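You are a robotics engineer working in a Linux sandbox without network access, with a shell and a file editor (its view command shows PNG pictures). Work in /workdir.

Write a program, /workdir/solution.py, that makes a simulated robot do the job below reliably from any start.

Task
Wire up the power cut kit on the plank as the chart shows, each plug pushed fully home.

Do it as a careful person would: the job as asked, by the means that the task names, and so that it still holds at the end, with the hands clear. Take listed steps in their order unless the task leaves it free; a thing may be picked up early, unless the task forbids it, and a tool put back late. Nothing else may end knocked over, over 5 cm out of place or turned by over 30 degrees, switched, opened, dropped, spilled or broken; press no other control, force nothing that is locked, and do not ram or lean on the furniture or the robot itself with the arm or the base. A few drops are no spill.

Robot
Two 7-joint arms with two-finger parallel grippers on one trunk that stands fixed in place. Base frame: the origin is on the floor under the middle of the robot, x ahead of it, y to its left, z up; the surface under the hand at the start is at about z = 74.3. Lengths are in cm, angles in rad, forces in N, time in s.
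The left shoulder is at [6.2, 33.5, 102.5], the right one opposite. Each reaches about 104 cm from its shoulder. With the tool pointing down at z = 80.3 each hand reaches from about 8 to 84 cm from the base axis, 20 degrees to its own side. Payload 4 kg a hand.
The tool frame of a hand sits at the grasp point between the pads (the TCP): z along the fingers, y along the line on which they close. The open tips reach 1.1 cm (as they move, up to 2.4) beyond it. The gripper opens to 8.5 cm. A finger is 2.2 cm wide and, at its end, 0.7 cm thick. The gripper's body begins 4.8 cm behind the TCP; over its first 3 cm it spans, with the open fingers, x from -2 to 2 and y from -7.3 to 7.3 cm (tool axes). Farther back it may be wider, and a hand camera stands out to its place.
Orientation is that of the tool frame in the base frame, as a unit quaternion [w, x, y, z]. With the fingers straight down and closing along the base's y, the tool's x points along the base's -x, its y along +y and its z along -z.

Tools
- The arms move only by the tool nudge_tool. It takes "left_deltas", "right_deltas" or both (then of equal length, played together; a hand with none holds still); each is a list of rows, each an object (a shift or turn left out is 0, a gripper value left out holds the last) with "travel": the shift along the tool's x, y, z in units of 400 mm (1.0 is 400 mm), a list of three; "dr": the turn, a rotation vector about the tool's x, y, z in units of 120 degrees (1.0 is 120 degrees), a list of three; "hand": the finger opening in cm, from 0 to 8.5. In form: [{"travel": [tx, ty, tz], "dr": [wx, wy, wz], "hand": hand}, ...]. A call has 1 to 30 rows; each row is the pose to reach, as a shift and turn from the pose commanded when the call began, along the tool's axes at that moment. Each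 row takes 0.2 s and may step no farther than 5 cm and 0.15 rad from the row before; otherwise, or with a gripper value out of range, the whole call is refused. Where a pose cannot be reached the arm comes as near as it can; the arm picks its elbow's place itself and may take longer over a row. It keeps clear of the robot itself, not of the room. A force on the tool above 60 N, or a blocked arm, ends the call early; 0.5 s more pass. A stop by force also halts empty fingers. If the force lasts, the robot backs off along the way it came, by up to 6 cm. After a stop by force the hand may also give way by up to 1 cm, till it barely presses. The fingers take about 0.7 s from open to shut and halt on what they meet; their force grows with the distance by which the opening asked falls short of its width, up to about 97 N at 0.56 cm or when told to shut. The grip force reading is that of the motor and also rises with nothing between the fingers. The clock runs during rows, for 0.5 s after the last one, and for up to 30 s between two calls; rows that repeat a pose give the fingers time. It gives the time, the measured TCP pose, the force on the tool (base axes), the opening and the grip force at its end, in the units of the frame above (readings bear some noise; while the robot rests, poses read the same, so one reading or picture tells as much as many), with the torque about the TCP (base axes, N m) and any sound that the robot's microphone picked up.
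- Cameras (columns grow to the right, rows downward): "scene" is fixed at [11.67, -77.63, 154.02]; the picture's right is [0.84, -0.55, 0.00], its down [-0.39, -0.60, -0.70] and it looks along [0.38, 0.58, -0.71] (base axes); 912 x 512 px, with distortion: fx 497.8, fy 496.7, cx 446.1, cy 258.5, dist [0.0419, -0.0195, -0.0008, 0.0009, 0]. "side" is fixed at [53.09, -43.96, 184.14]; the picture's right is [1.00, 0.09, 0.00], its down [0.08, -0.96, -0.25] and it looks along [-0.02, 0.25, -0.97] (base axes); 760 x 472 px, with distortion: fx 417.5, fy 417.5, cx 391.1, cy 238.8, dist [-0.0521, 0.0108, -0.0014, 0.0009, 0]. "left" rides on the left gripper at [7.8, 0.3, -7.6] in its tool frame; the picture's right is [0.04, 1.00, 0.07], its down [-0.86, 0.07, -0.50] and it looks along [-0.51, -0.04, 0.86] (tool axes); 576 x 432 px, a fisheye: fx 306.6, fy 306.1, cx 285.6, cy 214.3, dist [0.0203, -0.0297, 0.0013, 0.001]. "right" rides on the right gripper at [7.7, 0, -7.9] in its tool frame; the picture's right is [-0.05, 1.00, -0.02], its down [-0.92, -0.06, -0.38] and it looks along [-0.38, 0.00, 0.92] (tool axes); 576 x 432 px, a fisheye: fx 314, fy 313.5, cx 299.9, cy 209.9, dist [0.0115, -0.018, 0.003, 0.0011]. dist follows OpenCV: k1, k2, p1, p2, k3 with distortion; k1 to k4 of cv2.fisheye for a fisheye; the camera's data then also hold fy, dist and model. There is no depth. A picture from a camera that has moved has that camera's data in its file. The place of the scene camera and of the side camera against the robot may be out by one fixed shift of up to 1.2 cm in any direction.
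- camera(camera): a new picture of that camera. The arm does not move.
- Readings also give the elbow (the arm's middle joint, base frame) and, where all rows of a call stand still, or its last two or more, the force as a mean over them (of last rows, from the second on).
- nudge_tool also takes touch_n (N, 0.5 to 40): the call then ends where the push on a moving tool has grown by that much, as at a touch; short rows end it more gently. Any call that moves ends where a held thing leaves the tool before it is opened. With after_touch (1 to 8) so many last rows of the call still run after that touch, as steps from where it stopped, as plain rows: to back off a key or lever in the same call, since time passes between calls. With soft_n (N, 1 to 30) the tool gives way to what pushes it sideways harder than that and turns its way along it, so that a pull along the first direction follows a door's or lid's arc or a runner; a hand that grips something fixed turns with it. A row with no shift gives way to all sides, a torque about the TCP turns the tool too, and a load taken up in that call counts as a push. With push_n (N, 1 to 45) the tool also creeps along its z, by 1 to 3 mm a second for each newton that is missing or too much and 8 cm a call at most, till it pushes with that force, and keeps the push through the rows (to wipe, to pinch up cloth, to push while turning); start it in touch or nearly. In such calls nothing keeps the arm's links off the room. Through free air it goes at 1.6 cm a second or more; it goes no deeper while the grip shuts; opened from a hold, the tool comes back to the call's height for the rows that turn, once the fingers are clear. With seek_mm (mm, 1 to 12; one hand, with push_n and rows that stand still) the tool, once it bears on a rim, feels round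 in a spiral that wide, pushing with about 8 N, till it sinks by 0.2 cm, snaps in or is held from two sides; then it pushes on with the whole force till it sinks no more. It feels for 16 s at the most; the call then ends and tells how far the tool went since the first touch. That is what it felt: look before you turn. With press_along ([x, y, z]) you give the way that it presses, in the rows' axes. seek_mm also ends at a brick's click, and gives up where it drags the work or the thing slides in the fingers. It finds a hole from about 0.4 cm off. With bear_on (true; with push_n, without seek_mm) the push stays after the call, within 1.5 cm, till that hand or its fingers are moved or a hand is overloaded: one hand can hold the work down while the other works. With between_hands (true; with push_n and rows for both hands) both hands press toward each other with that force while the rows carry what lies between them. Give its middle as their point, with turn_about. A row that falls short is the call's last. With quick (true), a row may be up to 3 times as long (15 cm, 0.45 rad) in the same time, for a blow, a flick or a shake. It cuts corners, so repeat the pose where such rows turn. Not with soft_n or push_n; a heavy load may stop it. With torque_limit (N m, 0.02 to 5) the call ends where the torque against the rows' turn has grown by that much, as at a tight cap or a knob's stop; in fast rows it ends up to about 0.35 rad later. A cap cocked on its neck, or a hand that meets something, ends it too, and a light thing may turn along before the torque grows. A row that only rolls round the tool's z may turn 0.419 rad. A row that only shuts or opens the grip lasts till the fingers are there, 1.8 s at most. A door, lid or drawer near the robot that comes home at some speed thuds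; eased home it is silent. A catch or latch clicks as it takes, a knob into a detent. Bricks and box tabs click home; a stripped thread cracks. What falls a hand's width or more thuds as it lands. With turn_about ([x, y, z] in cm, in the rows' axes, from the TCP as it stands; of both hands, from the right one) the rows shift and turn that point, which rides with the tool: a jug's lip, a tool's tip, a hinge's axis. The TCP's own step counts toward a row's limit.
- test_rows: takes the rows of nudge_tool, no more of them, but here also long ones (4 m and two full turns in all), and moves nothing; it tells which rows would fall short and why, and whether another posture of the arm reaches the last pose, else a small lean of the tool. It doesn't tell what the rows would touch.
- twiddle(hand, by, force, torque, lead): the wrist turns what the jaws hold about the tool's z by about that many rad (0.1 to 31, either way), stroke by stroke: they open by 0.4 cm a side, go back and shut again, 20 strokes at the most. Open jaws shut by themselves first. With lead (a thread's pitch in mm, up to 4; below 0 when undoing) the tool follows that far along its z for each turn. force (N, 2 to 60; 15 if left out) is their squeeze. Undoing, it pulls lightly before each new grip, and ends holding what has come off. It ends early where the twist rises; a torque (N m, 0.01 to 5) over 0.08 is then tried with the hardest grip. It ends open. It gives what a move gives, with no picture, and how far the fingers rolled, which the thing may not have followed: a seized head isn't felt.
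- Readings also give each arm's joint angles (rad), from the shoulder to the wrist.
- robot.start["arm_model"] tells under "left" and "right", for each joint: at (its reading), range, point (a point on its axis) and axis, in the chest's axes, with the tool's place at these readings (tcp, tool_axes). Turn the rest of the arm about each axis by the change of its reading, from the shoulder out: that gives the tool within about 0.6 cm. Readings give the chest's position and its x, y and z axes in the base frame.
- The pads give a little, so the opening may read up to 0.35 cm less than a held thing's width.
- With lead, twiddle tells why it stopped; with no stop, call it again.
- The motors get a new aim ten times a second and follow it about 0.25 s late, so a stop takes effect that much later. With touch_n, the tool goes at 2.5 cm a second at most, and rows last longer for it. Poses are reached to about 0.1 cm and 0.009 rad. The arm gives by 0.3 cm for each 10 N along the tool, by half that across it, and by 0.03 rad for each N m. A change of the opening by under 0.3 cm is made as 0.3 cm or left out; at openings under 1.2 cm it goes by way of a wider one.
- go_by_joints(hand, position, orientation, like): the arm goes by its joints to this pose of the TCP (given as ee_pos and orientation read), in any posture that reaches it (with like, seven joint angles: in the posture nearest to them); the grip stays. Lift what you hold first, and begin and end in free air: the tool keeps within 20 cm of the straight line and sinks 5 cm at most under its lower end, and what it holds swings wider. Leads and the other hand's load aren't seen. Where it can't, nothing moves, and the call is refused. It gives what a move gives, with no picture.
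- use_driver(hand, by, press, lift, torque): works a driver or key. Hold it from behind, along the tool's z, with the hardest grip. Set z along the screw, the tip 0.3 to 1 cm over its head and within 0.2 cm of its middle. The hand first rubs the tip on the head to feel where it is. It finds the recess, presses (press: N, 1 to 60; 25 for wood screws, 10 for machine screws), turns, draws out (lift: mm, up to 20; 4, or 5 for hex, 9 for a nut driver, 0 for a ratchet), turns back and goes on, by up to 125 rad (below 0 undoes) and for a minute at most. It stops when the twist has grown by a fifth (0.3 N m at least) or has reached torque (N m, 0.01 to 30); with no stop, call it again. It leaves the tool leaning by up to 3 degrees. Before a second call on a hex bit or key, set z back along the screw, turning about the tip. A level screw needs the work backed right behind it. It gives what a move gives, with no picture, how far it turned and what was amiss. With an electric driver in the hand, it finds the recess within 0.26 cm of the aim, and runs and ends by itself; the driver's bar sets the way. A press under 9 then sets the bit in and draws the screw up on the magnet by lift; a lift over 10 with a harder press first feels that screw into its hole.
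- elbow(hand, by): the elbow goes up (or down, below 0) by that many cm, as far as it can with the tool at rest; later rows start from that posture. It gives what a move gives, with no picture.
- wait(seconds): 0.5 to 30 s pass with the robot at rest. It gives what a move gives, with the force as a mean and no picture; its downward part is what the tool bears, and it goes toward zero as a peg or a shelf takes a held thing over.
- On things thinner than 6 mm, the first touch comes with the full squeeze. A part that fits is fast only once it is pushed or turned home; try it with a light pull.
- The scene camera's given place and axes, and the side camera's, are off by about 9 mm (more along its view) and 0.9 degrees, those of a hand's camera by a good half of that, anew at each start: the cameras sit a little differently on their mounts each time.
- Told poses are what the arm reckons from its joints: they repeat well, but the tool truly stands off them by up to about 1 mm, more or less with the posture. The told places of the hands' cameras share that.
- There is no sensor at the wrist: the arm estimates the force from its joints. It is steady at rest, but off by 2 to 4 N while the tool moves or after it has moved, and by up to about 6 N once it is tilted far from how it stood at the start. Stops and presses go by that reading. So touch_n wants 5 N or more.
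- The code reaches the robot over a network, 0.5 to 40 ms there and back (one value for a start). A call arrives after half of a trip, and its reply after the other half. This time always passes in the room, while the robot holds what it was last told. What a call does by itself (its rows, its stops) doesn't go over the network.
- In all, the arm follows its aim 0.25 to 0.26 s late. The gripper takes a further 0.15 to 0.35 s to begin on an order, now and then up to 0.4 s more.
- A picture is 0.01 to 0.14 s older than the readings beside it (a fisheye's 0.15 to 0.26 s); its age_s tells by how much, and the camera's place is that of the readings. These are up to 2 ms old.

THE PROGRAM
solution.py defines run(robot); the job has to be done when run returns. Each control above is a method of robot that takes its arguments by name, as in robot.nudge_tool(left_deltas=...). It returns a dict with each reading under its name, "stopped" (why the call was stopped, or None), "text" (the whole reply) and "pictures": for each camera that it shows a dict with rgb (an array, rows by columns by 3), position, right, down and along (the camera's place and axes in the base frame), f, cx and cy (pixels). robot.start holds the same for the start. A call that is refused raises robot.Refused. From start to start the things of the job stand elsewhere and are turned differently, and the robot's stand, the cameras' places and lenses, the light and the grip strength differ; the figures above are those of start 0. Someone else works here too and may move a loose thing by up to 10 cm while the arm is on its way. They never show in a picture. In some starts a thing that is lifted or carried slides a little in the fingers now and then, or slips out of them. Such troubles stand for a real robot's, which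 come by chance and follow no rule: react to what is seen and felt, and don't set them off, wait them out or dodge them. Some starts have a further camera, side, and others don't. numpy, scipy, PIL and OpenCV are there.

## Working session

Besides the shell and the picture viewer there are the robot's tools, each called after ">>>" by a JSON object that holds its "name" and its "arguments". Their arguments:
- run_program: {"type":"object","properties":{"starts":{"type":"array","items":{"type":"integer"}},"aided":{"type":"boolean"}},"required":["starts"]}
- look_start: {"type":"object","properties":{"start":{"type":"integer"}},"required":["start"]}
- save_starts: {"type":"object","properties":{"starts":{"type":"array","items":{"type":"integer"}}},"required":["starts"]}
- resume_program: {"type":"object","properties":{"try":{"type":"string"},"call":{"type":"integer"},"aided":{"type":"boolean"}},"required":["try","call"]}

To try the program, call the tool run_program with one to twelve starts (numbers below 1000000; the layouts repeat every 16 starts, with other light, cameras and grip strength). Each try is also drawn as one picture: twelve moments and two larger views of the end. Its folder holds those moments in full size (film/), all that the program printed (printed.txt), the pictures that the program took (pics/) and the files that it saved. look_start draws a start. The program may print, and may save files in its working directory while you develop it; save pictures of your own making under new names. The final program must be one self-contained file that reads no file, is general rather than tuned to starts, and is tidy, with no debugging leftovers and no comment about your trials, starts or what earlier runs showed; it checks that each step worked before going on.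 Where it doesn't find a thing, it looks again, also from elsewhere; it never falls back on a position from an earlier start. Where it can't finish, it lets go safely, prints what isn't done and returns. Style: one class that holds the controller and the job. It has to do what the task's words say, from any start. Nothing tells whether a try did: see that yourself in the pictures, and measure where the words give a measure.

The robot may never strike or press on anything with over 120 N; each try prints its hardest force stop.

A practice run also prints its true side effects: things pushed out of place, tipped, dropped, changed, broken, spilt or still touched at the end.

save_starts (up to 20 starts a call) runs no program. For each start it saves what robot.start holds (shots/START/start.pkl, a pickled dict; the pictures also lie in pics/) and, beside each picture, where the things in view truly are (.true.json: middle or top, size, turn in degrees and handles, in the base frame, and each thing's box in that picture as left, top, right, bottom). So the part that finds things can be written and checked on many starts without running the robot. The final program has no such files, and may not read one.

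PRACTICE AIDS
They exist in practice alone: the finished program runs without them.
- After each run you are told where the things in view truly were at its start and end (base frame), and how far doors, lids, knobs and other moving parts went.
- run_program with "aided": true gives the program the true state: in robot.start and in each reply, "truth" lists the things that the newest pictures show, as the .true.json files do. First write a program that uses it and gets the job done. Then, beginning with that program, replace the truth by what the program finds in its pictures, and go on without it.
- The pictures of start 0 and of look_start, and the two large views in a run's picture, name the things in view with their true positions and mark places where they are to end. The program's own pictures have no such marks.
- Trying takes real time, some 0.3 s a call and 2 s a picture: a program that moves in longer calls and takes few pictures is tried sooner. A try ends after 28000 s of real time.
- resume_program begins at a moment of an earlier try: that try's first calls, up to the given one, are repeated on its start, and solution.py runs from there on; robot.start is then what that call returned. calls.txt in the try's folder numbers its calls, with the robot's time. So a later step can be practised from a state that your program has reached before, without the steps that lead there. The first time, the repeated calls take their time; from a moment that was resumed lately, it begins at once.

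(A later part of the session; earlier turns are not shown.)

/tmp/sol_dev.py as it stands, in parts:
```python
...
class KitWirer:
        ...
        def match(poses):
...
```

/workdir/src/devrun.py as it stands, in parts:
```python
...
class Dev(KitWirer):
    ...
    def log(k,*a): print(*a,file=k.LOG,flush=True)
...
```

```bash
cd /workdir; grep -n "=====" runs/026_start36/log.txt | cut -c1-100; grep -B12 -A14 "blocked" runs/026_start36/log.txt | cut -c1-260; echo; grep -B10 -A8 "blocked" runs/026_start32/log.txt | cut -c1-260
```

```text
28:===== 0 blue lamp 1.27 [ -6.9 -15.4   0.6  75.    0.    0. ]
64:===== 1 LAMP 2 1.2 [-19.65 -20.65   0.6  142.5    0.     0.  ]
100:===== 2 PHONES 1.27 [-10.2   -4.     0.49 105.     0.     0.  ]
137:===== 3 phone dock 1.25 [ -5.7   -3.4    0.49 -45.     0.     0.  ]
158:===== 4 phone dock 1.28 [ -4.95  -2.95   0.49 -52.5    0.     0.  ]
179:===== 5 phone dock 1.22 [-11.1   -8.05   0.49 -75.     0.     0.  ]
215:===== 6 green lamp 1.1 [ -23.1  -40.     0.6 -142.5    0.     0. ]
255:===== 7 LAMP 1 1.11 [ -19.05  -46.3     0.6  -112.5     0.      0.  ]
294:===== 8 solar panel 1.3 [-10.95  15.95   0.6  -82.5    0.     0.  ]
337:===== 9 PANEL 1.21 [-15.6  19.4   0.6 -67.5   0.    0. ]
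373:===== 10 RADIO 1.23 [ -25.95   19.4     0.49 -112.5     0.      0.  ]
419:===== 11 radio 1.14 [-23.7   13.1    0.49 165.     0.     0.  ]
467:===== 12 RADIO 0.97 [-12.3    9.8    0.49 -75.     0.     0.  ]
   nudge l [ -25.35   20.3     2.75 -111.46   29.9    -0.16] [-1.3 -0.4  2. ] 1.68 1075.9     J [-0.2  0.9 -0.4  1.9 -0.4  0.6  2.2]
TAKE 0.04 1.68
   nudge l [-4.92  4.42  7.04  0.03 33.14  0.01] [-2.9 -0.1  2.1] 1.68 1095.1     J [ 1.2  1.1  1.   1.6 -1.1  0.5  0.1]
   elbow l [-4.89  4.43  6.95 -0.08 33.14  0.05] [-1.6 -1.3  0.7] 1.68 1096.5     J [ 1.3  1.2  1.3  1.6 -1.4  0.7  0.3]
   nudge l [-3.8   4.44  6.93 -0.08 33.14  0.05] [-2.4 -0.7  1.1] 1.68 1099.1     J [ 1.2  1.2  1.3  1.5 -1.4  0.7  0.3]
   nudge l [-3.45  4.47  7.12 -0.3  31.94  0.13] [-18.4   1.7   2.8] 1.65 1102.8 18    J [ 1.2  1.2  1.3  1.5 -1.3  0.8  0.2]
ROCK 18 [ 0.14 -0.03  0.17]
   nudge l [-3.51  4.75  7.18 -0.37 32.99 -0.11] [-3.9 -1.5  0.5] 1.65 1103.6     J [ 1.2  1.2  1.3  1.5 -1.4  0.7  0.3]
   nudge l [-3.33  4.71  7.35 -0.3  30.16  0.14] [-28.8   4.1   2.9] 1.65 1107.3 27    J [ 1.2  1.2  1.2  1.5 -1.3  0.8  0.2]
ROCK 27 [0.18 0.21 0.29]
   nudge l [-3.42  5.03  7.37 -0.36 32.41 -0.1 ] [-7.5 -1.6  1.4] 1.65 1108.0     J [ 1.2  1.2  1.2  1.5 -1.3  0.7  0.3]
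   nudge l [-3.42  5.1   7.46 -0.11 32.66 -0.06] [-4.4 -1.5  0.5] 1.65 1108.8     J [ 1.2  1.2  1.2  1.5 -1.3  0.7  0.3]
   nudge l [-2.82  4.88  7.2  -0.24 25.06 -0.52] [-2.3 -0.8  1.3] 1.68 1113.0 36 stopped in row 16 (left hand): the arm was blocked; the commanded pose is now the measured   J [ 1.1  1.2  1.2  1.4 -1.2  0.9  0.2]
ROCK 36 [ 0.48  0.36 -0.16]
   nudge l [-3.15  4.8   6.71  0.06 33.14  0.12] [-1.9  0.2  1. ] 1.68 1113.9     J [ 1.2  1.2  1.2  1.5 -1.3  0.7  0.2]
   nudge l [-1.7   4.53  7.02 -0.06 18.07 -0.23] [-3.2  0.6  2.2] 1.68 1117.7 44 stopped in row 16 (left hand): the arm was blocked (hand on something outside); the comman   J [ 1.   1.2  1.2  1.2 -1.1  1.   0. ]
ROCK 44 [ 1.26  0.03 -0.72]
   nudge l [-2.17  4.62  6.89 -0.04 18.19 -0.12] [-2.2 -0.3  1. ] 1.68 1118.9     J [ 1.   1.2  1.2  1.2 -1.1  1.1  0.1]
   nudge l [-2.69  4.64  6.87 -0.04 18.19 -0.12] [-3.2 -0.3  0.3] 1.65 1120.1     J [ 1.   1.2  1.2  1.2 -1.1  1.1  0.1]
   nudge l [-3.2   4.74  6.74 -0.04 18.3  -0.12] [-2.2 -0.8  0.8] 1.65 1121.2     J [ 1.   1.2  1.2  1.2 -1.1  1.   0.1]
   nudge l [-3.67  4.81  6.6  -0.04 18.19 -0.12] [-1.2 -0.2  1. ] 1.65 1123.1     J [ 1.   1.2  1.2  1.3 -1.1  1.   0.1]
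   nudge l [-10.96   5.06   2.99  -0.13  30.38   0.33] [-1.8  0.2  1. ] 1.65 1131.8     J [ 1.3  1.2  1.1  1.7 -1.4  0.6  0.4]
   nudge l [-10.96   5.06   3.    -0.13  30.38   0.33] [-1.8  0.1  1.1] 2.64 1133.0     J [ 1.3  1.2  1.1  1.7 -1.4  0.6  0.4]
   nudge l [-12.98   5.05   7.46  -0.16  30.38   0.22] [-2.  -0.7 -0.1] 2.64 1135.5     J [ 1.4  1.1  1.2  1.8 -1.3  0.6  0.3]
   nudge l [-13.03   5.03  16.01  -0.24  30.38   0.36] [-2.2 -0.1 -0.5] 2.64 1139.5     J [ 1.4  1.   1.4  1.7 -1.1  0.8  0.2]
   nudge l [ -8.1    7.46  13.48  -0.01  12.2  -15.08] [-2.6 -1.5  0.7] 8.52 1141.0     J [ 1.   1.   1.1  1.5 -1.2  1.1  0.3]
   nudge l [-33.32  50.72  34.04  -1.76   0.23   0.23] [-2.9 -1.5  0.4] 8.52 1144.3     J [ 0.9  0.3  1.7  1.7 -0.3  1.4  0.9]
   go_by l [-33.27  50.73  33.97  -1.53   0.11  -0.  ] [-1.7 -0.4  0. ] 8.52 1149.3     J [-0.3  0.1  0.2  1.7 -0.   1.4  0.5]
   nudge l [ -8.14   7.41  13.38  -0.23  11.87 -15.38] [-2.5 -0.9  0.9] 8.52 1152.6     J [ 0.3  0.7 -0.1  1.5 -0.2  0.7 -0.3]
   nudge l [-8.15  2.5  13.66 -0.04 11.9  15.33] [-1.8 -0.4  0.9] 8.52 1155.4     J [ 0.8  1.   0.3  0.9  0.1  1.3 -0.7]

   elbow r [-4.94  9.    6.63 -0.01 32.87  0.06] [-2.4 -0.5  0.1] 1.19 1070.7     J [ 1.3  1.1  1.1  1.7 -1.   0.5 -0.1]
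   nudge r [-3.82  8.92  6.64 -0.01 32.87  0.06] [-2.2  1.1  0.5] 1.19 1073.2     J [ 1.2  1.1  1.1  1.6 -1.   0.5 -0.1]
   nudge r [-3.08  9.    6.82 -0.16 31.1  -0.63] [-17.   -0.4  -1.6] 1.19 1077.0 18    J [ 1.2  1.1  1.1  1.6 -1.   0.6 -0.1]
ROCK 18 [ 0.47 -0.04  0.02]
   nudge r [-3.12  8.96  6.74 -0.01 32.5   0.03] [-4.8  0.8 -1.8] 1.19 1077.7     J [ 1.2  1.1  1.   1.6 -1.   0.5 -0.1]
   nudge r [-2.81  8.96  6.93  0.14 28.48 -0.67] [-26.4   2.3   2.3] 1.19 1081.5 27    J [ 1.2  1.1  1.   1.5 -0.9  0.6 -0.1]
ROCK 27 [ 0.64 -0.07 -0.03]
   nudge r [-2.87  8.95  6.84  0.37 30.5  -0.46] [-19.9   2.3  -2.6] 1.19 1082.2     J [ 1.2  1.1  1.   1.6 -0.9  0.6 -0.1]
   nudge r [-2.92  8.96  6.74  0.26 32.02 -0.32] [-11.4   2.1  -1.4] 1.19 1082.9     J [ 1.2  1.1  1.   1.6 -0.9  0.5 -0.1]
   nudge r [-2.94  8.96  6.71  0.04 32.63 -0.21] [-4.4  2.8 -0.2] 1.19 1083.7     J [ 1.2  1.1  1.   1.6 -1.   0.5 -0.1]
   nudge r [-2.38  8.97  7.05  0.21 24.48 -0.74] [-4.2  2.2  3. ] 1.19 1088.1 36 stopped in row 16 (right hand): the arm was blocked; the commanded pose is now the measure snap  J [ 1.1  1.1  1.   1.5 -0.9  0.7 -0.1]
ROCK 36 [ 0.91 -0.05 -0.15]
   nudge r [-2.38  8.98  7.05  0.08 24.48 -0.83] [-1.9 -0.3 -0.9] 1.19 1088.8     J [ 1.1  1.1  1.   1.5 -0.9  0.7 -0.1]
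   nudge r [-2.67  8.96  6.61  0.07 32.88 -0.08] [ 0.8 -1.7  0.1] 1.19 1089.8     J [ 1.2  1.1  1.   1.6 -1.   0.5 -0.1]
   nudge r [-2.36  9.04  7.09 -0.22 23.59 -1.19] [-5.1 -0.6 -0.4] 1.19 1093.7 36 stopped in row 16 (right hand): the arm was blocked; the commanded pose is now the measure   J [ 1.1  1.1  1.   1.4 -0.8  0.8 -0.2]
ROCK 36 [ 0.9  -0.03 -0.16]
   nudge r [-2.37  9.04  7.09 -0.19 23.69 -1.07] [-2.6  1.3 -1.8] 2.18 1095.5     J [ 1.1  1.1  1.   1.4 -0.8  0.8 -0.2]
   nudge r [-3.9   9.07 11.75 -0.06 23.8  -0.97] [-1.1  0.4 -0.9] 2.18 1098.0     J [ 1.2  1.   1.1  1.4 -0.8  0.8 -0.2]
   nudge r [-3.89  9.02 15.92 -0.06 23.69 -0.98] [-0.5  0.  -1.1] 2.18 1100.3     J [ 1.2  0.9  1.1  1.4 -0.7  0.9 -0.2]
   nudge r [ -7.71  11.1   14.28   0.11  12.06 -15.2 ] [-1.7  2.5 -1.4] 8.47 1102.1     J [ 1.1  1.1  1.1  1.  -0.6  1.4 -0.4]
   nudge r [-23.96 -38.88  33.71   8.93   0.46   0.34] [-1.3  1.4 -1.3] 8.47 1105.6     J [ 0.9  0.1  1.5  1.7 -0.1  1.4  0.6]
   go_by r [-24.06 -38.74  33.98   8.93   0.11   0.11] [-1.  -0.2 -0.5] 8.47 1110.0     J [-0.2  0.   0.2  1.7 -0.   1.4  0.5]
   nudge r [ -7.82  11.17  14.36  -0.21  11.87 -15.19] [-0.8  1.2 -2. ] 8.47 1113.3     J [ 0.7  0.9  0.   1.   0.3  1.3 -0.9]
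```

View /workdir/runs/026_start38/film.png

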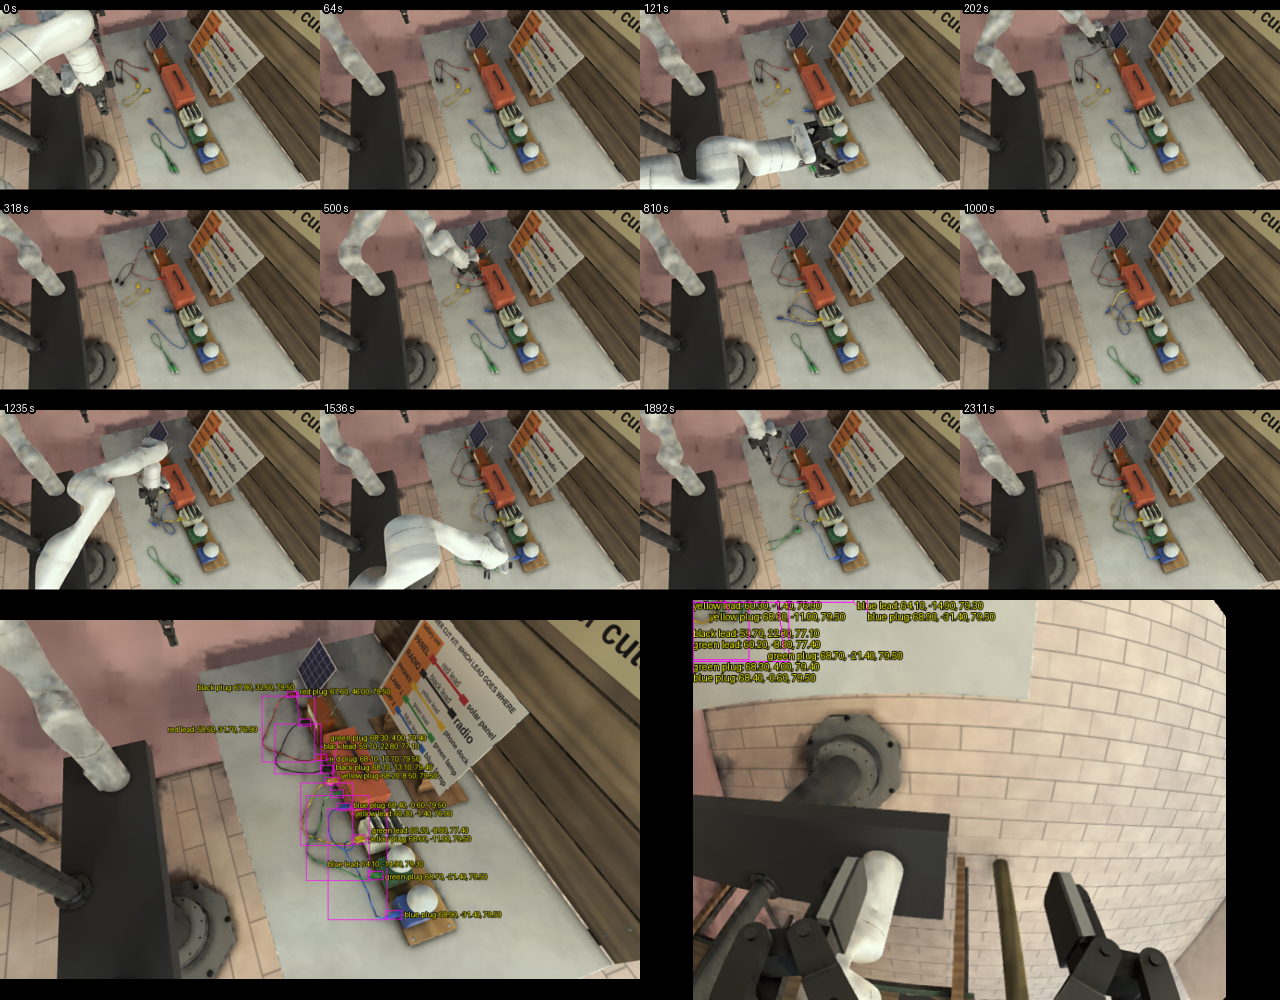

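```bash
cd /workdir && cat sv.py cv.py sec.sh; grep -E "=====|SHIFT|TAKE|FIT" runs/026_start38/log.txt | cut -c1-200 | tail -62
```

```text
from dev import *
import sys
ims=[]
for a in sys.argv[1:]:
    d,ns,*u=a.split(':'); ns=list(map(int,ns.split(','))); k,ev=loadrun(d); n=-1; U=(float(u[0])+30,float(u[0])-30) if u else (60,-60); c=.16
    px=lambda p:(int((U[0]-k.to_kit(p[:3])[1])/c),int((6-k.to_kit(p[:3])[0])/c))
    for e in ev:
        if e[0]=='survey':
            n+=1
            if n in ns: im=ortho(k,e[1],c,U); im=(255*(im/255.)**.75).astype(np.uint8); cv2.putText(im,'%s/%d'%(d[9:],n),(2,255),0,.5,(0,255,255),1); ims.append(im)
        if e[0]=='shift' and n in ns and e[5]: cv2.arrowedLine(im,px(e[5][1]),px(e[5][3]),(255,255,255),1)
        if e[0]=='close' and n in ns: cv2.circle(im,px(e[3]),16,(255,255,255),1)
montage(ims,'v/a.png',4 if u else 2)
from dev import *
import sys
ims=[]
for a in sys.argv[1:]:
    d,ns=a.split(':'); ns=list(map(int,ns.split(','))); k,ev=loadrun(d); n=-1
    for e in ev:
        if e[0]=='survey': n+=1; first=True
        if e[0]=='close' and n in ns and first:
            first=False
            for v in (e[1]*3)[:3]:
                im,f=crop(k,v,e[3],110,1.1); cv2.putText(im,'%s/%d'%(d[9:],n),(2,15),0,.5,(0,255,255),1); ims.append(im)
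montage(ims,'v/a.png',6)
#!/bin/bash
# sec.sh run round [grep]
awk -v n=$2 '/^=====/{p=($2==n)} p' runs/$1/log.txt | sed -E 's/ +/ /g; s/stopped in row [0-9]+ \([a-z]+ hand\): //; s/nudge //' | sed -E "s, J .*,," | cut -c1-150 | grep -E "${3:-.}"
FIT 4 [-14.08 -16.52   0.6  -50.63  -0.01   0.03] true None
TAKE -0.01 1.24
===== 13 green lamp 1.1 [-13.2 -46.    0.6 -60.    0.    0. ]
FIT 3 [-13.34 -45.69   0.68 -57.67  -3.91   0.  ] true None
SHIFT ('right', array([-17.15, -39.83,   2.35, -62.26,   0.  ,   0.  ]), 1.6, array([-20.  , -45.  ,   2.65, -62.26,   0.  ,   0.  ]))
TAKE 0.04 0.19
===== 14 green lamp 1.0 [-15.9 -50.8   0.6 -45.    0.    0. ]
FIT 3 [-15.96 -50.51   0.72 -50.65  -0.01  -0.01] true None
SHIFT ('right', array([-19.24, -46.76,   2.35, -55.23,   0.  ,   0.  ]), 1.6, array([-14.  , -43.  ,   2.65, -55.23,   0.  ,   0.  ]))
TAKE 0.06 0.12
===== 15 green lamp 1.02 [ -9.9 -45.7   0.6 -15.    0.    0. ]
FIT 3 [ -9.92 -45.55   0.77 -23.02  -8.02   0.  ] true None
SHIFT ('right', array([-14.25, -43.2 ,   2.35, -45.94,   0.  ,   0.  ]), 1.6, array([-20.  , -45.  ,   2.65, -45.94,   0.  ,   0.  ]))
TAKE 0.05 0.12
===== 16 green lamp 0.97 [-15.75 -47.05   0.6   -7.5    0.     0.  ]
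FIT 3 [-15.62 -47.     1.   -14.52  -7.91   0.  ] true None
SHIFT ('right', array([-19.42, -45.86,   2.35, -28.27,   0.  ,   0.  ]), 1.6, array([-16.  , -39.  ,   2.65, -28.27,   0.  ,   0.  ]))
TAKE 0.04 0.15
===== 17 LAMP 1 1.05 [-12.   -38.95   0.6    7.5    0.     0.  ]
FIT 3 [-12.23 -38.98   0.75   8.4   -7.14   0.  ] true None
SHIFT ('right', array([-16.18, -39.  ,   2.35, -14.52,   0.  ,   0.  ]), 1.6, array([-14.  , -32.  ,   2.65, -14.52,   0.  ,   0.  ]))
TAKE 0.05 0.15
===== 18 green lamp 1.03 [-10.05 -31.15   0.6   22.5    0.     0.  ]
FIT 3 [-10.15 -31.24   0.74  19.03  -6.56   0.  ] true None
SHIFT ('right', array([-15.99, -31.46,   2.35, -13.06,   0.  ,   0.  ]), 1.6, array([-18.  , -37.  ,   2.65, -13.06,   0.  ,   0.  ]))
TAKE 0.03 0.15
===== 19 green lamp 1.06 [-12.15 -36.85   0.6   22.5    0.     0.  ]
FIT 3 [-12.28 -36.77   0.76  22.98  -7.53   0.  ] true None
SHIFT ('right', array([-16.09, -37.8 ,   2.35,   0.06,   0.  ,   0.  ]), 1.6, array([-16.  , -30.  ,   2.65,   0.06,   0.  ,   0.  ]))
TAKE 0.02 0.15
===== 20 green lamp 1.06 [-12.45 -28.45   0.6   37.5    0.     0.  ]
FIT 3 [-12.51 -28.49   0.76  34.9   -7.78   0.  ] true None
SHIFT ('right', array([-16.08, -30.13,   2.35,  11.98,   0.  ,   0.  ]), 1.6, array([-17.  , -23.  ,   2.65,  11.98,   0.  ,   0.  ]))
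TAKE 0.04 0.15
===== 21 LAMP 1 0.97 [-13.5 -22.9   0.6   0.    0.    0. ]
FIT 3 [-13.29 -22.77   1.08   3.08  -6.75   0.  ] true None
SHIFT ('right', array([-18.26, -23.28,   2.35,  12.25,   0.  ,   0.  ]), 1.6, array([-17.  , -29.  ,   2.65,  12.25,   0.  ,   0.  ]))
TAKE 0.04 0.15
===== 22 green lamp 1.08 [-12.75 -26.35   0.6   52.5    0.     0.  ]
FIT 3 [-12.71 -26.41   0.83  49.71 -11.15   0.  ] true None
SHIFT ('right', array([-15.85, -28.69,   2.35,  17.63,   0.  ,   0.  ]), 1.6, array([-17.  , -21.  ,   2.65,  17.63,   0.  ,   0.  ]))
TAKE 0.04 0.12
===== 23 LAMP 1 0.98 [-13.5  -20.65   0.6    0.     0.     0.  ]
FIT 3 [-13.44 -20.47   1.12   6.71 -12.21   0.  ] true None
SHIFT ('right', array([-17.23, -21.55,   2.35,  20.46,   0.  ,   0.  ]), 1.6, array([-16.  , -27.  ,   2.65,  20.46,   0.  ,   0.  ]))
TAKE 0.03 0.15
===== 24 LAMP 1 0.98 [-12.3  -26.05   0.6    7.5    0.     0.  ]
FIT 3 [-12.01 -25.99   1.1   13.13 -11.29   0.  ] true None
SHIFT ('right', array([-17.83, -27.42,   2.35,  17.71,   0.  ,   0.  ]), 1.6, array([-20.  , -20.  ,   2.65,  17.71,   0.  ,   0.  ]))
TAKE 0.03 0.12
===== 25 green lamp 1.15 [-15.3 -16.    0.6  60.    0.    0. ]
FIT 3 [-15.42 -16.16   0.92  60.09 -15.86   0.  ] true None
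FIT 4 [-15.42 -16.17   0.92  60.04 -16.1    0.  ] true None
TAKE 0.01 1.33
===== 26 LAMP 1 1.09 [-11.7  -16.15   0.6  -15.     0.     0.  ]
FIT 3 [-11.68 -16.07   0.6  -10.5    0.     0.02] true None
SHIFT ('right', array([-11.68, -16.07,   2.5 , -10.5 ,   0.  ,   0.  ]), np.float64(2.100337726000695), array([-13. , -22. ,   2.8, -10.5,   0. ,   0. ]))
TAKE 0.24 1.24
===== 27 LAMP 1 1.15 [-13.05 -22.     0.6  -15.     0.     0.  ]
FIT 3 [-12.93 -21.91   0.86 -12.44  -2.73  45.  ] true None
FIT 4 [-12.95 -21.92   0.89 -11.85  -3.8    0.  ] true None
TAKE -0.04 1.24
```

```bash
cd /workdir && python3 cv.py 026_start38:7,13,15,19,22,24 026_start35:1,6,8,9,15,19
```

```text
(no output)
```

View /workdir/v/a.png

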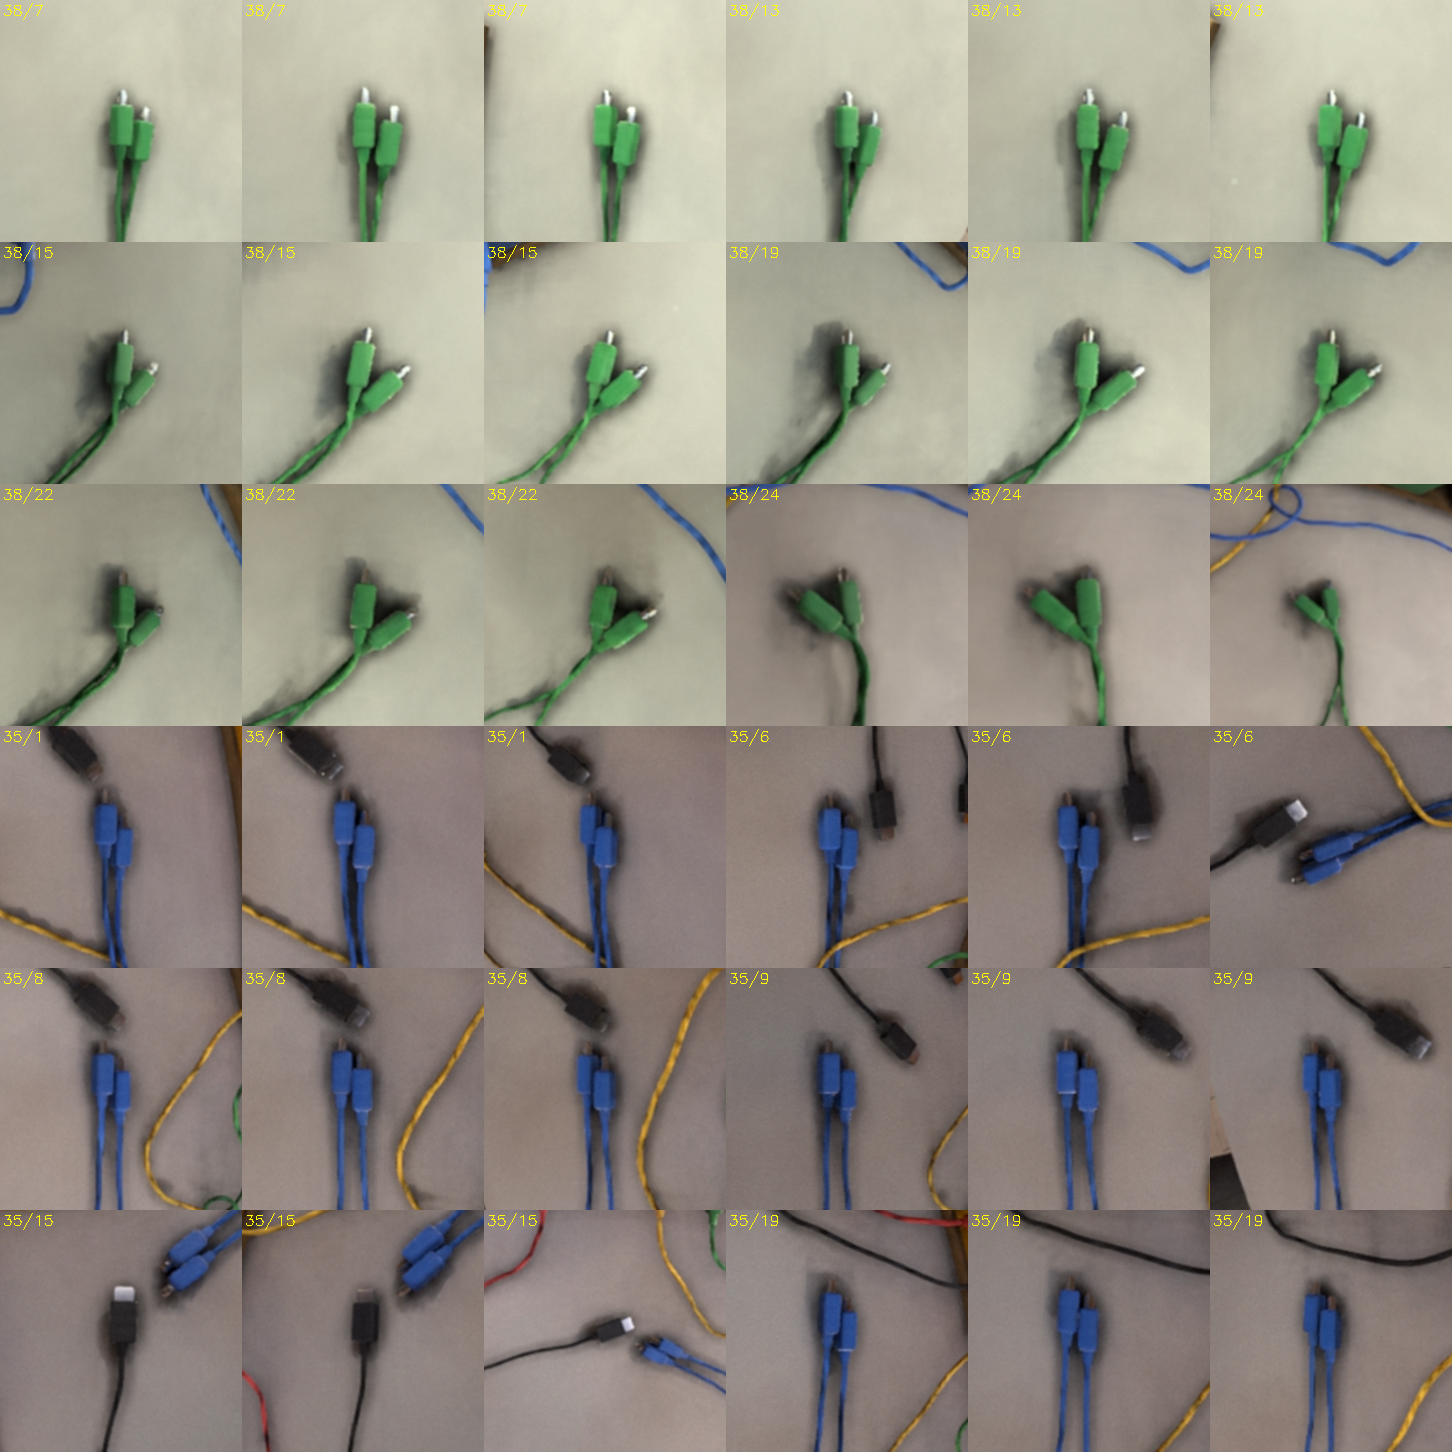

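```bash
cd /workdir && python3 sv.py 026_start35:0,1,6,7,8,9,16,17,18,19,20,21,22,23,24,25:-5 026_start38:7,13,15,17:-38 026_start38:20,23,25,26:-25;  grep -E "=====|SHIFT|TAKE|thud" runs/026_start35/log.txt | grep -A2 -E "blue|LAMP 2" | sed -E 's/ +/ /g' | cut -c1-140 | tr '\n' ' ' | sed 's/=====/\n/g'
```

```text
 0 blue lamp 1.17 [-6. -3.55 0.6 97.5 0. 0. ] SHIFT ('right', array([-6.92, -3.76, 2.5 , 99.69, 0. , 0. ]), np.float64(4.100216505495493), array([-13. , -4. , 2.8 , 68.75, 0. , 0. ])) TAKE -0.03 2.41 
 1 blue lamp 1.11 [-12.3 -4. 0.6 75. 0. 0. ] SHIFT ('right', array([-13.12, -3.73, 2.5 , 74.06, 0. , 0. ]), np.float64(4.100405337337545), array([-18. , -1. , 2.8 , 68.75, 0. , 0. ])) TAKE -0.04 2.37 -- 
 6 blue lamp 1.12 [-15.6 -1. 0.6 112.5 0. 0. ] SHIFT ('right', array([-16.45, -1.34, 2.5 , 109.92, 0. , 0. ]), np.float64(4.100553495731158), array([-20. , -6. , 2.8 , 68.75, 0. , 0. ])) TAKE -0.0 2.37 
 7 blue lamp 1.09 [-19.5 -5.95 0.6 75. 0. 0. ] SHIFT ('right', array([-20.32, -5.85, 2.5 , 71.2 , 0. , 0. ]), np.float64(4.100625264906377), array([-15. , -3. , 2.8 , 68.75, 0. , 0. ])) TAKE -0.0 2.37 
 8 blue lamp 1.12 [-14.4 -3.1 0.6 67.5 0. 0. ] SHIFT ('right', array([-15.35, -2.83, 2.5 , 71.07, 0. , 0. ]), np.float64(4.100385120699781), array([-20. , 1. , 2.8 , 68.75, 0. , 0. ])) TAKE -0.06 2.37 
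 9 blue lamp 1.13 [-19.35 0.8 0.6 67.5 0. 0. ] SHIFT ('right', array([-20.31, 1.12, 2.5 , 71.9 , 0. , 0. ]), np.float64(4.100292422884104), array([-16. , -3. , 2.8 , 68.75, 0. , 0. ])) TAKE 0.01 2.37 -- 
 16 blue lamp 1.12 [-15.45 -3.1 0.6 67.5 0. 0. ] SHIFT ('right', array([-16.3 , -2.8 , 2.5 , 68.32, 0. , 0. ]), np.float64(4.100204796081874), array([-13. , 4. , 2.8 , 68.32, 0. , 0. ])) TAKE -0.03 2.37 
 17 blue lamp 1.15 [-12.45 3.8 0.6 67.5 0. 0. ] SHIFT ('left', array([-13.37, 4.18, 2.5 , 70.26, 0. , 0. ]), np.float64(4.100358117130806), array([-18. , 8. , 2.8 , 68.75, 0. , 0. ])) TAKE 0.07 2.37 
 18 blue lamp 1.11 [-17.55 8. 0.6 75. 0. 0. ] SHIFT ('left', array([-18.37, 8.1 , 2.5 , 72.08, 0. , 0. ]), np.float64(4.100262938371467), array([-13. , 4. , 2.8 , 68.75, 0. , 0. ])) TAKE -0.0 2.37 
 19 blue lamp 1.18 [-12.45 3.8 0.6 67.5 0. 0. ] SHIFT ('right', array([-16.28, -5.34, 2.35, 63.59, 0. , 0. ]), 1.6, array([-22. , 0. , 2.65, 63.59, 0. , 0. ])) TAKE 0.03 0.22 
 20 blue lamp 1.11 [-13.8 6.35 0.6 60. 0. 0. ] SHIFT ('right', array([-18.19, -0.5 , 2.35, 56.1 , 0. , 0. ]), 1.6, array([-22. , 3. , 2.65, 56.1 , 0. , 0. ])) TAKE 0.03 0.18 
 22 LAMP 2 0.89 [ -28.65 1.55 0.6 -165. 0. 0. ] SHIFT ('left', array([-25.81, 2.48, 2.35, 24.17, 0. , 0. ]), 1.6, array([ -20. , -4. , 2.65, -111.25, 0. , 0. ])) TAKE 0.06 0.0 
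 24 LAMP 2 0.88 [ -28.95 -2.65 0.6 -157.5 0. 0. ] SHIFT ('right', array([-26.3 , -1.29, 2.35, 216.25, 0. , 0. ]), 1.6, array([-20. , -10. , 2.65, 68.75, 0. , 0. ])) TAKE 0.05 0.07 
 25 LAMP 2 1.24 [-14.1 9.65 0.6 45. 0. 0. ] TAKE 0.04 1.18 
 26 blue lamp 1.09 [-14.85 -7.3 0.6 37.5 0. 0. ] SHIFT ('right', array([-17.22, -9.2 , 2.35, 39.06, 0. , 0. ]), 1.6, array([-16. , -2. , 2.65, 39.06, 0. , 0. ])) TAKE 0.02 0.59 
 27 blue lamp 1.2 [-13.95 -0.4 0.6 60. 0. 0. ] TAKE -0.04 1.18 
```

View /workdir/v/a.png

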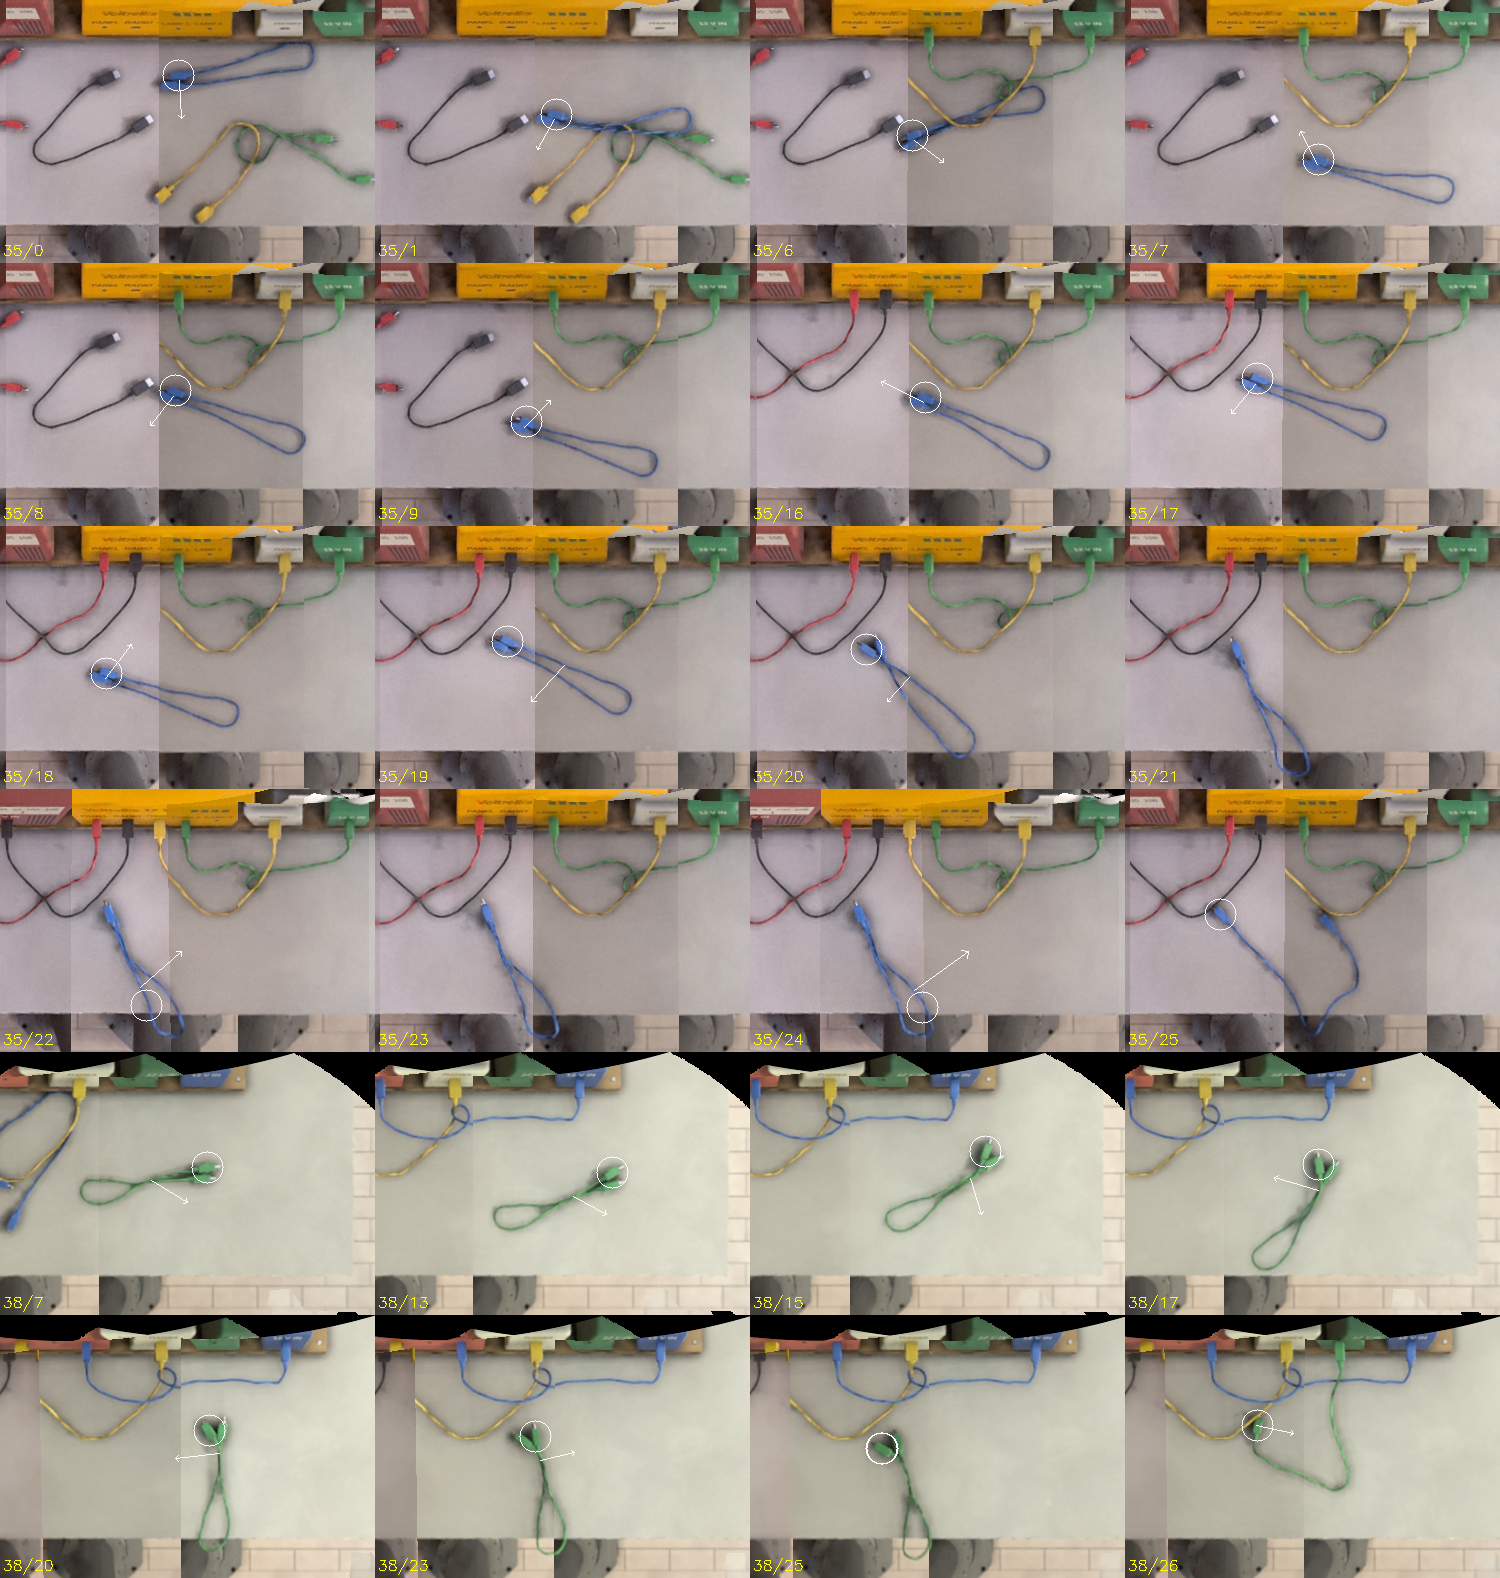

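```bash
cd /workdir && ./sec.sh 026_start36 10 "FIT|TAKE"; ./sec.sh 026_start36 12 "FIT|TAKE|ROCK"; python3 cv.py 026_start36:10,12; cat > t26.py <<'E'
import glob,re,numpy as np
for f in sorted(glob.glob('runs/01[45]_*/log.txt')+glob.glob('runs/02[5-9]_*/log.txt')+glob.glob('runs/03*/log.txt')):
    for sec in open(f).read().split('=====')[1:]:
        name=re.match(r' \d+ (.*?) [\d.-]+ \[',sec).group(1)
        if name not in('radio','RADIO','PHONES','phone dock'): continue
        L=sec.split('\n'); out=[]
        for a,b in zip(L,L[1:]):
            if b.startswith('ROCK'):
                out.append(re.sub(' +',' ',b[5:])+('S' if 'snap' in a else ''))
                if 'snap' in a: break
        if len(out)>1: print(f[5:-8],name,*out)
E
python3 t26.py
```

```text
FIT 3 [ -25.78 19.09 0.49 -111.02 -0. 0.06] true None
FIT 4 [ -25.8 19.11 0.43 -111.43 -0. 0.08] true None
TAKE 0.04 1.68
FIT 3 [-12.19 9.24 0.78 -79.12 -14.98 0. ] true None
FIT 4 [-12.18 9.27 0.8 -79.23 -15.87 0. ] true None
TAKE -0.03 1.68
ROCK 18 [ 1.01 0.05 -0.03]
ROCK 27 [ 1.04 0.01 -0.09]
014_start0 PHONES 18 [ 0.5 -0.02 0.08] 27 [ 0.83 -0.01 -0.08]
014_start0 phone dock 18 [ 0.81 -0.03 0.1 ] 27 [ 1.11 -0.02 -0.08]S
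014_start0 RADIO 18 [ 0.82 -0.01 0.17] 27 [ 1.02 -0.02 0.02]S
014_start0 radio 18 [ 0.87 -0.04 0.07] 27 [ 1.13 -0.04 -0. ]S
014_start19 phone dock 18 [ 0.78 -0.03 0.08] 27 [ 1. -0.02 0.11]S
014_start19 PHONES 18 [0.56 0. 0.01] 27 [ 0.7 -0.02 -0. ] 36 [ 1.03 -0.03 -0.34]S
014_start19 radio 18 [0.06 0.03 0.03] 18 [ 0.48 -0.05 0.56] 27 [ 0.73 -0.04 0.42] 36 [ 1.01 -0.03 -0.04]S
014_start19 RADIO 18 [0.67 0.01 0.05] 27 [ 1.1 -0.02 0.12]S
014_start27 PHONES 18 [0.74 0.04 0.02] 27 [ 1.08 0.02 -0.04]S
014_start27 RADIO 18 [0.82 0. 0.14] 27 [ 1.07 -0.09 -0.01]S
014_start27 radio 18 [ 0.74 -0.02 0.12] 27 [ 0.87 0.01 -0.01]
014_start8 radio 18 [0.62 0. 0.06] 27 [1.26 0.03 0.02]S
014_start8 phone dock 18 [ 0.66 -0.01 0.07] 27 [ 1.18 -0.04 0.04]S
014_start8 PHONES 18 [ 0.78 -0.01 0.07] 27 [ 1.28 -0.03 0.03]S
015_start1 radio 18 [-0.8 -0.06 -0.06] 18 [-0.28 0.01 -0.31] 18 [-0.76 0.13 0.69] 18 [-0.21 0.01 -0.14]
015_start1 radio 18 [0.54 0. 0.02] 27 [ 0.99 -0.01 -0.13]S
015_start12 PHONES 18 [ 0.62 -0.05 0.14] 27 [ 1.13 -0.06 -0.03]S
015_start12 PHONES 18 [ 0.57 -0.04 0.08] 27 [ 1.16 -0.07 0.06]S
015_start12 PHONES 18 [ 0.62 -0.03 0.13] 27 [ 1.18 -0.05 -0.01]S
015_start12 radio 18 [ 0.61 -0.01 0.14] 27 [ 1.13 -0. -0.01]S
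015_start21 RADIO 18 [ 0.87 -0. -0.05] 27 [ 1.06 -0.05 0.05]
015_start23 PHONES 18 [0.67 0.02 0.01] 27 [ 1.03 -0.01 0.1 ]S
015_start23 radio 18 [ 0.1 -0.12 -0.06] 27 [ 1.01 -0.03 0.09]S
015_start25 RADIO 18 [ 0.24 -0.13 0.02] 18 [ 1.13 -0.11 0.56]S
015_start4 PHONES 18 [0.48 0.04 0.14] 27 [0.65 0.06 0.13] 36 [ 0.86 0.01 -0.23]S
015_start4 phone dock 18 [0.46 0. 0.12] 27 [ 0.89 -0.05 0.25]S
015_start4 phone dock 18 [ 0.04 -0.16 -0.06] 18 [ 0.67 -0.02 0.24] 27 [0.77 0.03 0.24] 36 [0.89 0.01 0.22]S
015_start4 phone dock 18 [ 0.69 -0.01 0.19] 27 [ 0.89 -0.03 0.2 ]S
015_start4 RADIO 18 [ 0.55 -0. 0.06] 27 [ 0.94 -0.04 0.03]S
015_start4 radio 18 [ 0.53 -0.03 -0. ] 27 [ 0.99 -0.04 0.01]S
025_start12 PHONES 18 [ 0.56 -0.04 0.02] 27 [ 1.02 -0.02 -0.06]S
025_start4 PHONES 18 [0.65 0.08 0.13] 27 [0.8 0.06 0.11]S
026_start32 phone dock 18 [ 0.75 -0.04 0.07] 27 [ 0.97 -0.03 0.07]S
026_start32 PHONES 18 [0.15 0.14 0.08] 27 [ 1.05 -0.04 0.09]S
026_start32 RADIO 18 [ 0.79 -0.01 -0.01] 27 [ 0.92 -0.04 -0.01]S
026_start32 radio 18 [ 0.62 -0.03 -0.06] 27 [ 0.98 -0.02 -0.05]S
026_start33 radio 18 [0.3 0.07 0.1 ] 27 [ 1.25 -0.03 0.01]S
026_start34 RADIO 18 [ 0.79 -0. -0. ] 27 [ 1.02 -0.03 -0.13]S
026_start36 RADIO 18 [ 0.14 -0.03 0.17] 27 [0.18 0.21 0.29] 36 [ 0.48 0.36 -0.16] 44 [ 1.26 0.03 -0.72]
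026_start38 RADIO 18 [ 0.63 -0.01 -0.08] 27 [ 1.01 -0.02 -0.09]S
026_start38 phone dock 18 [ 0.58 0.02 -0.11] 27 [ 1. 0.07 -0.1 ]S
026_start39 phone dock 18 [0.63 0.11 0.11] 27 [ 1.4 -0.02 -0.04]S
```

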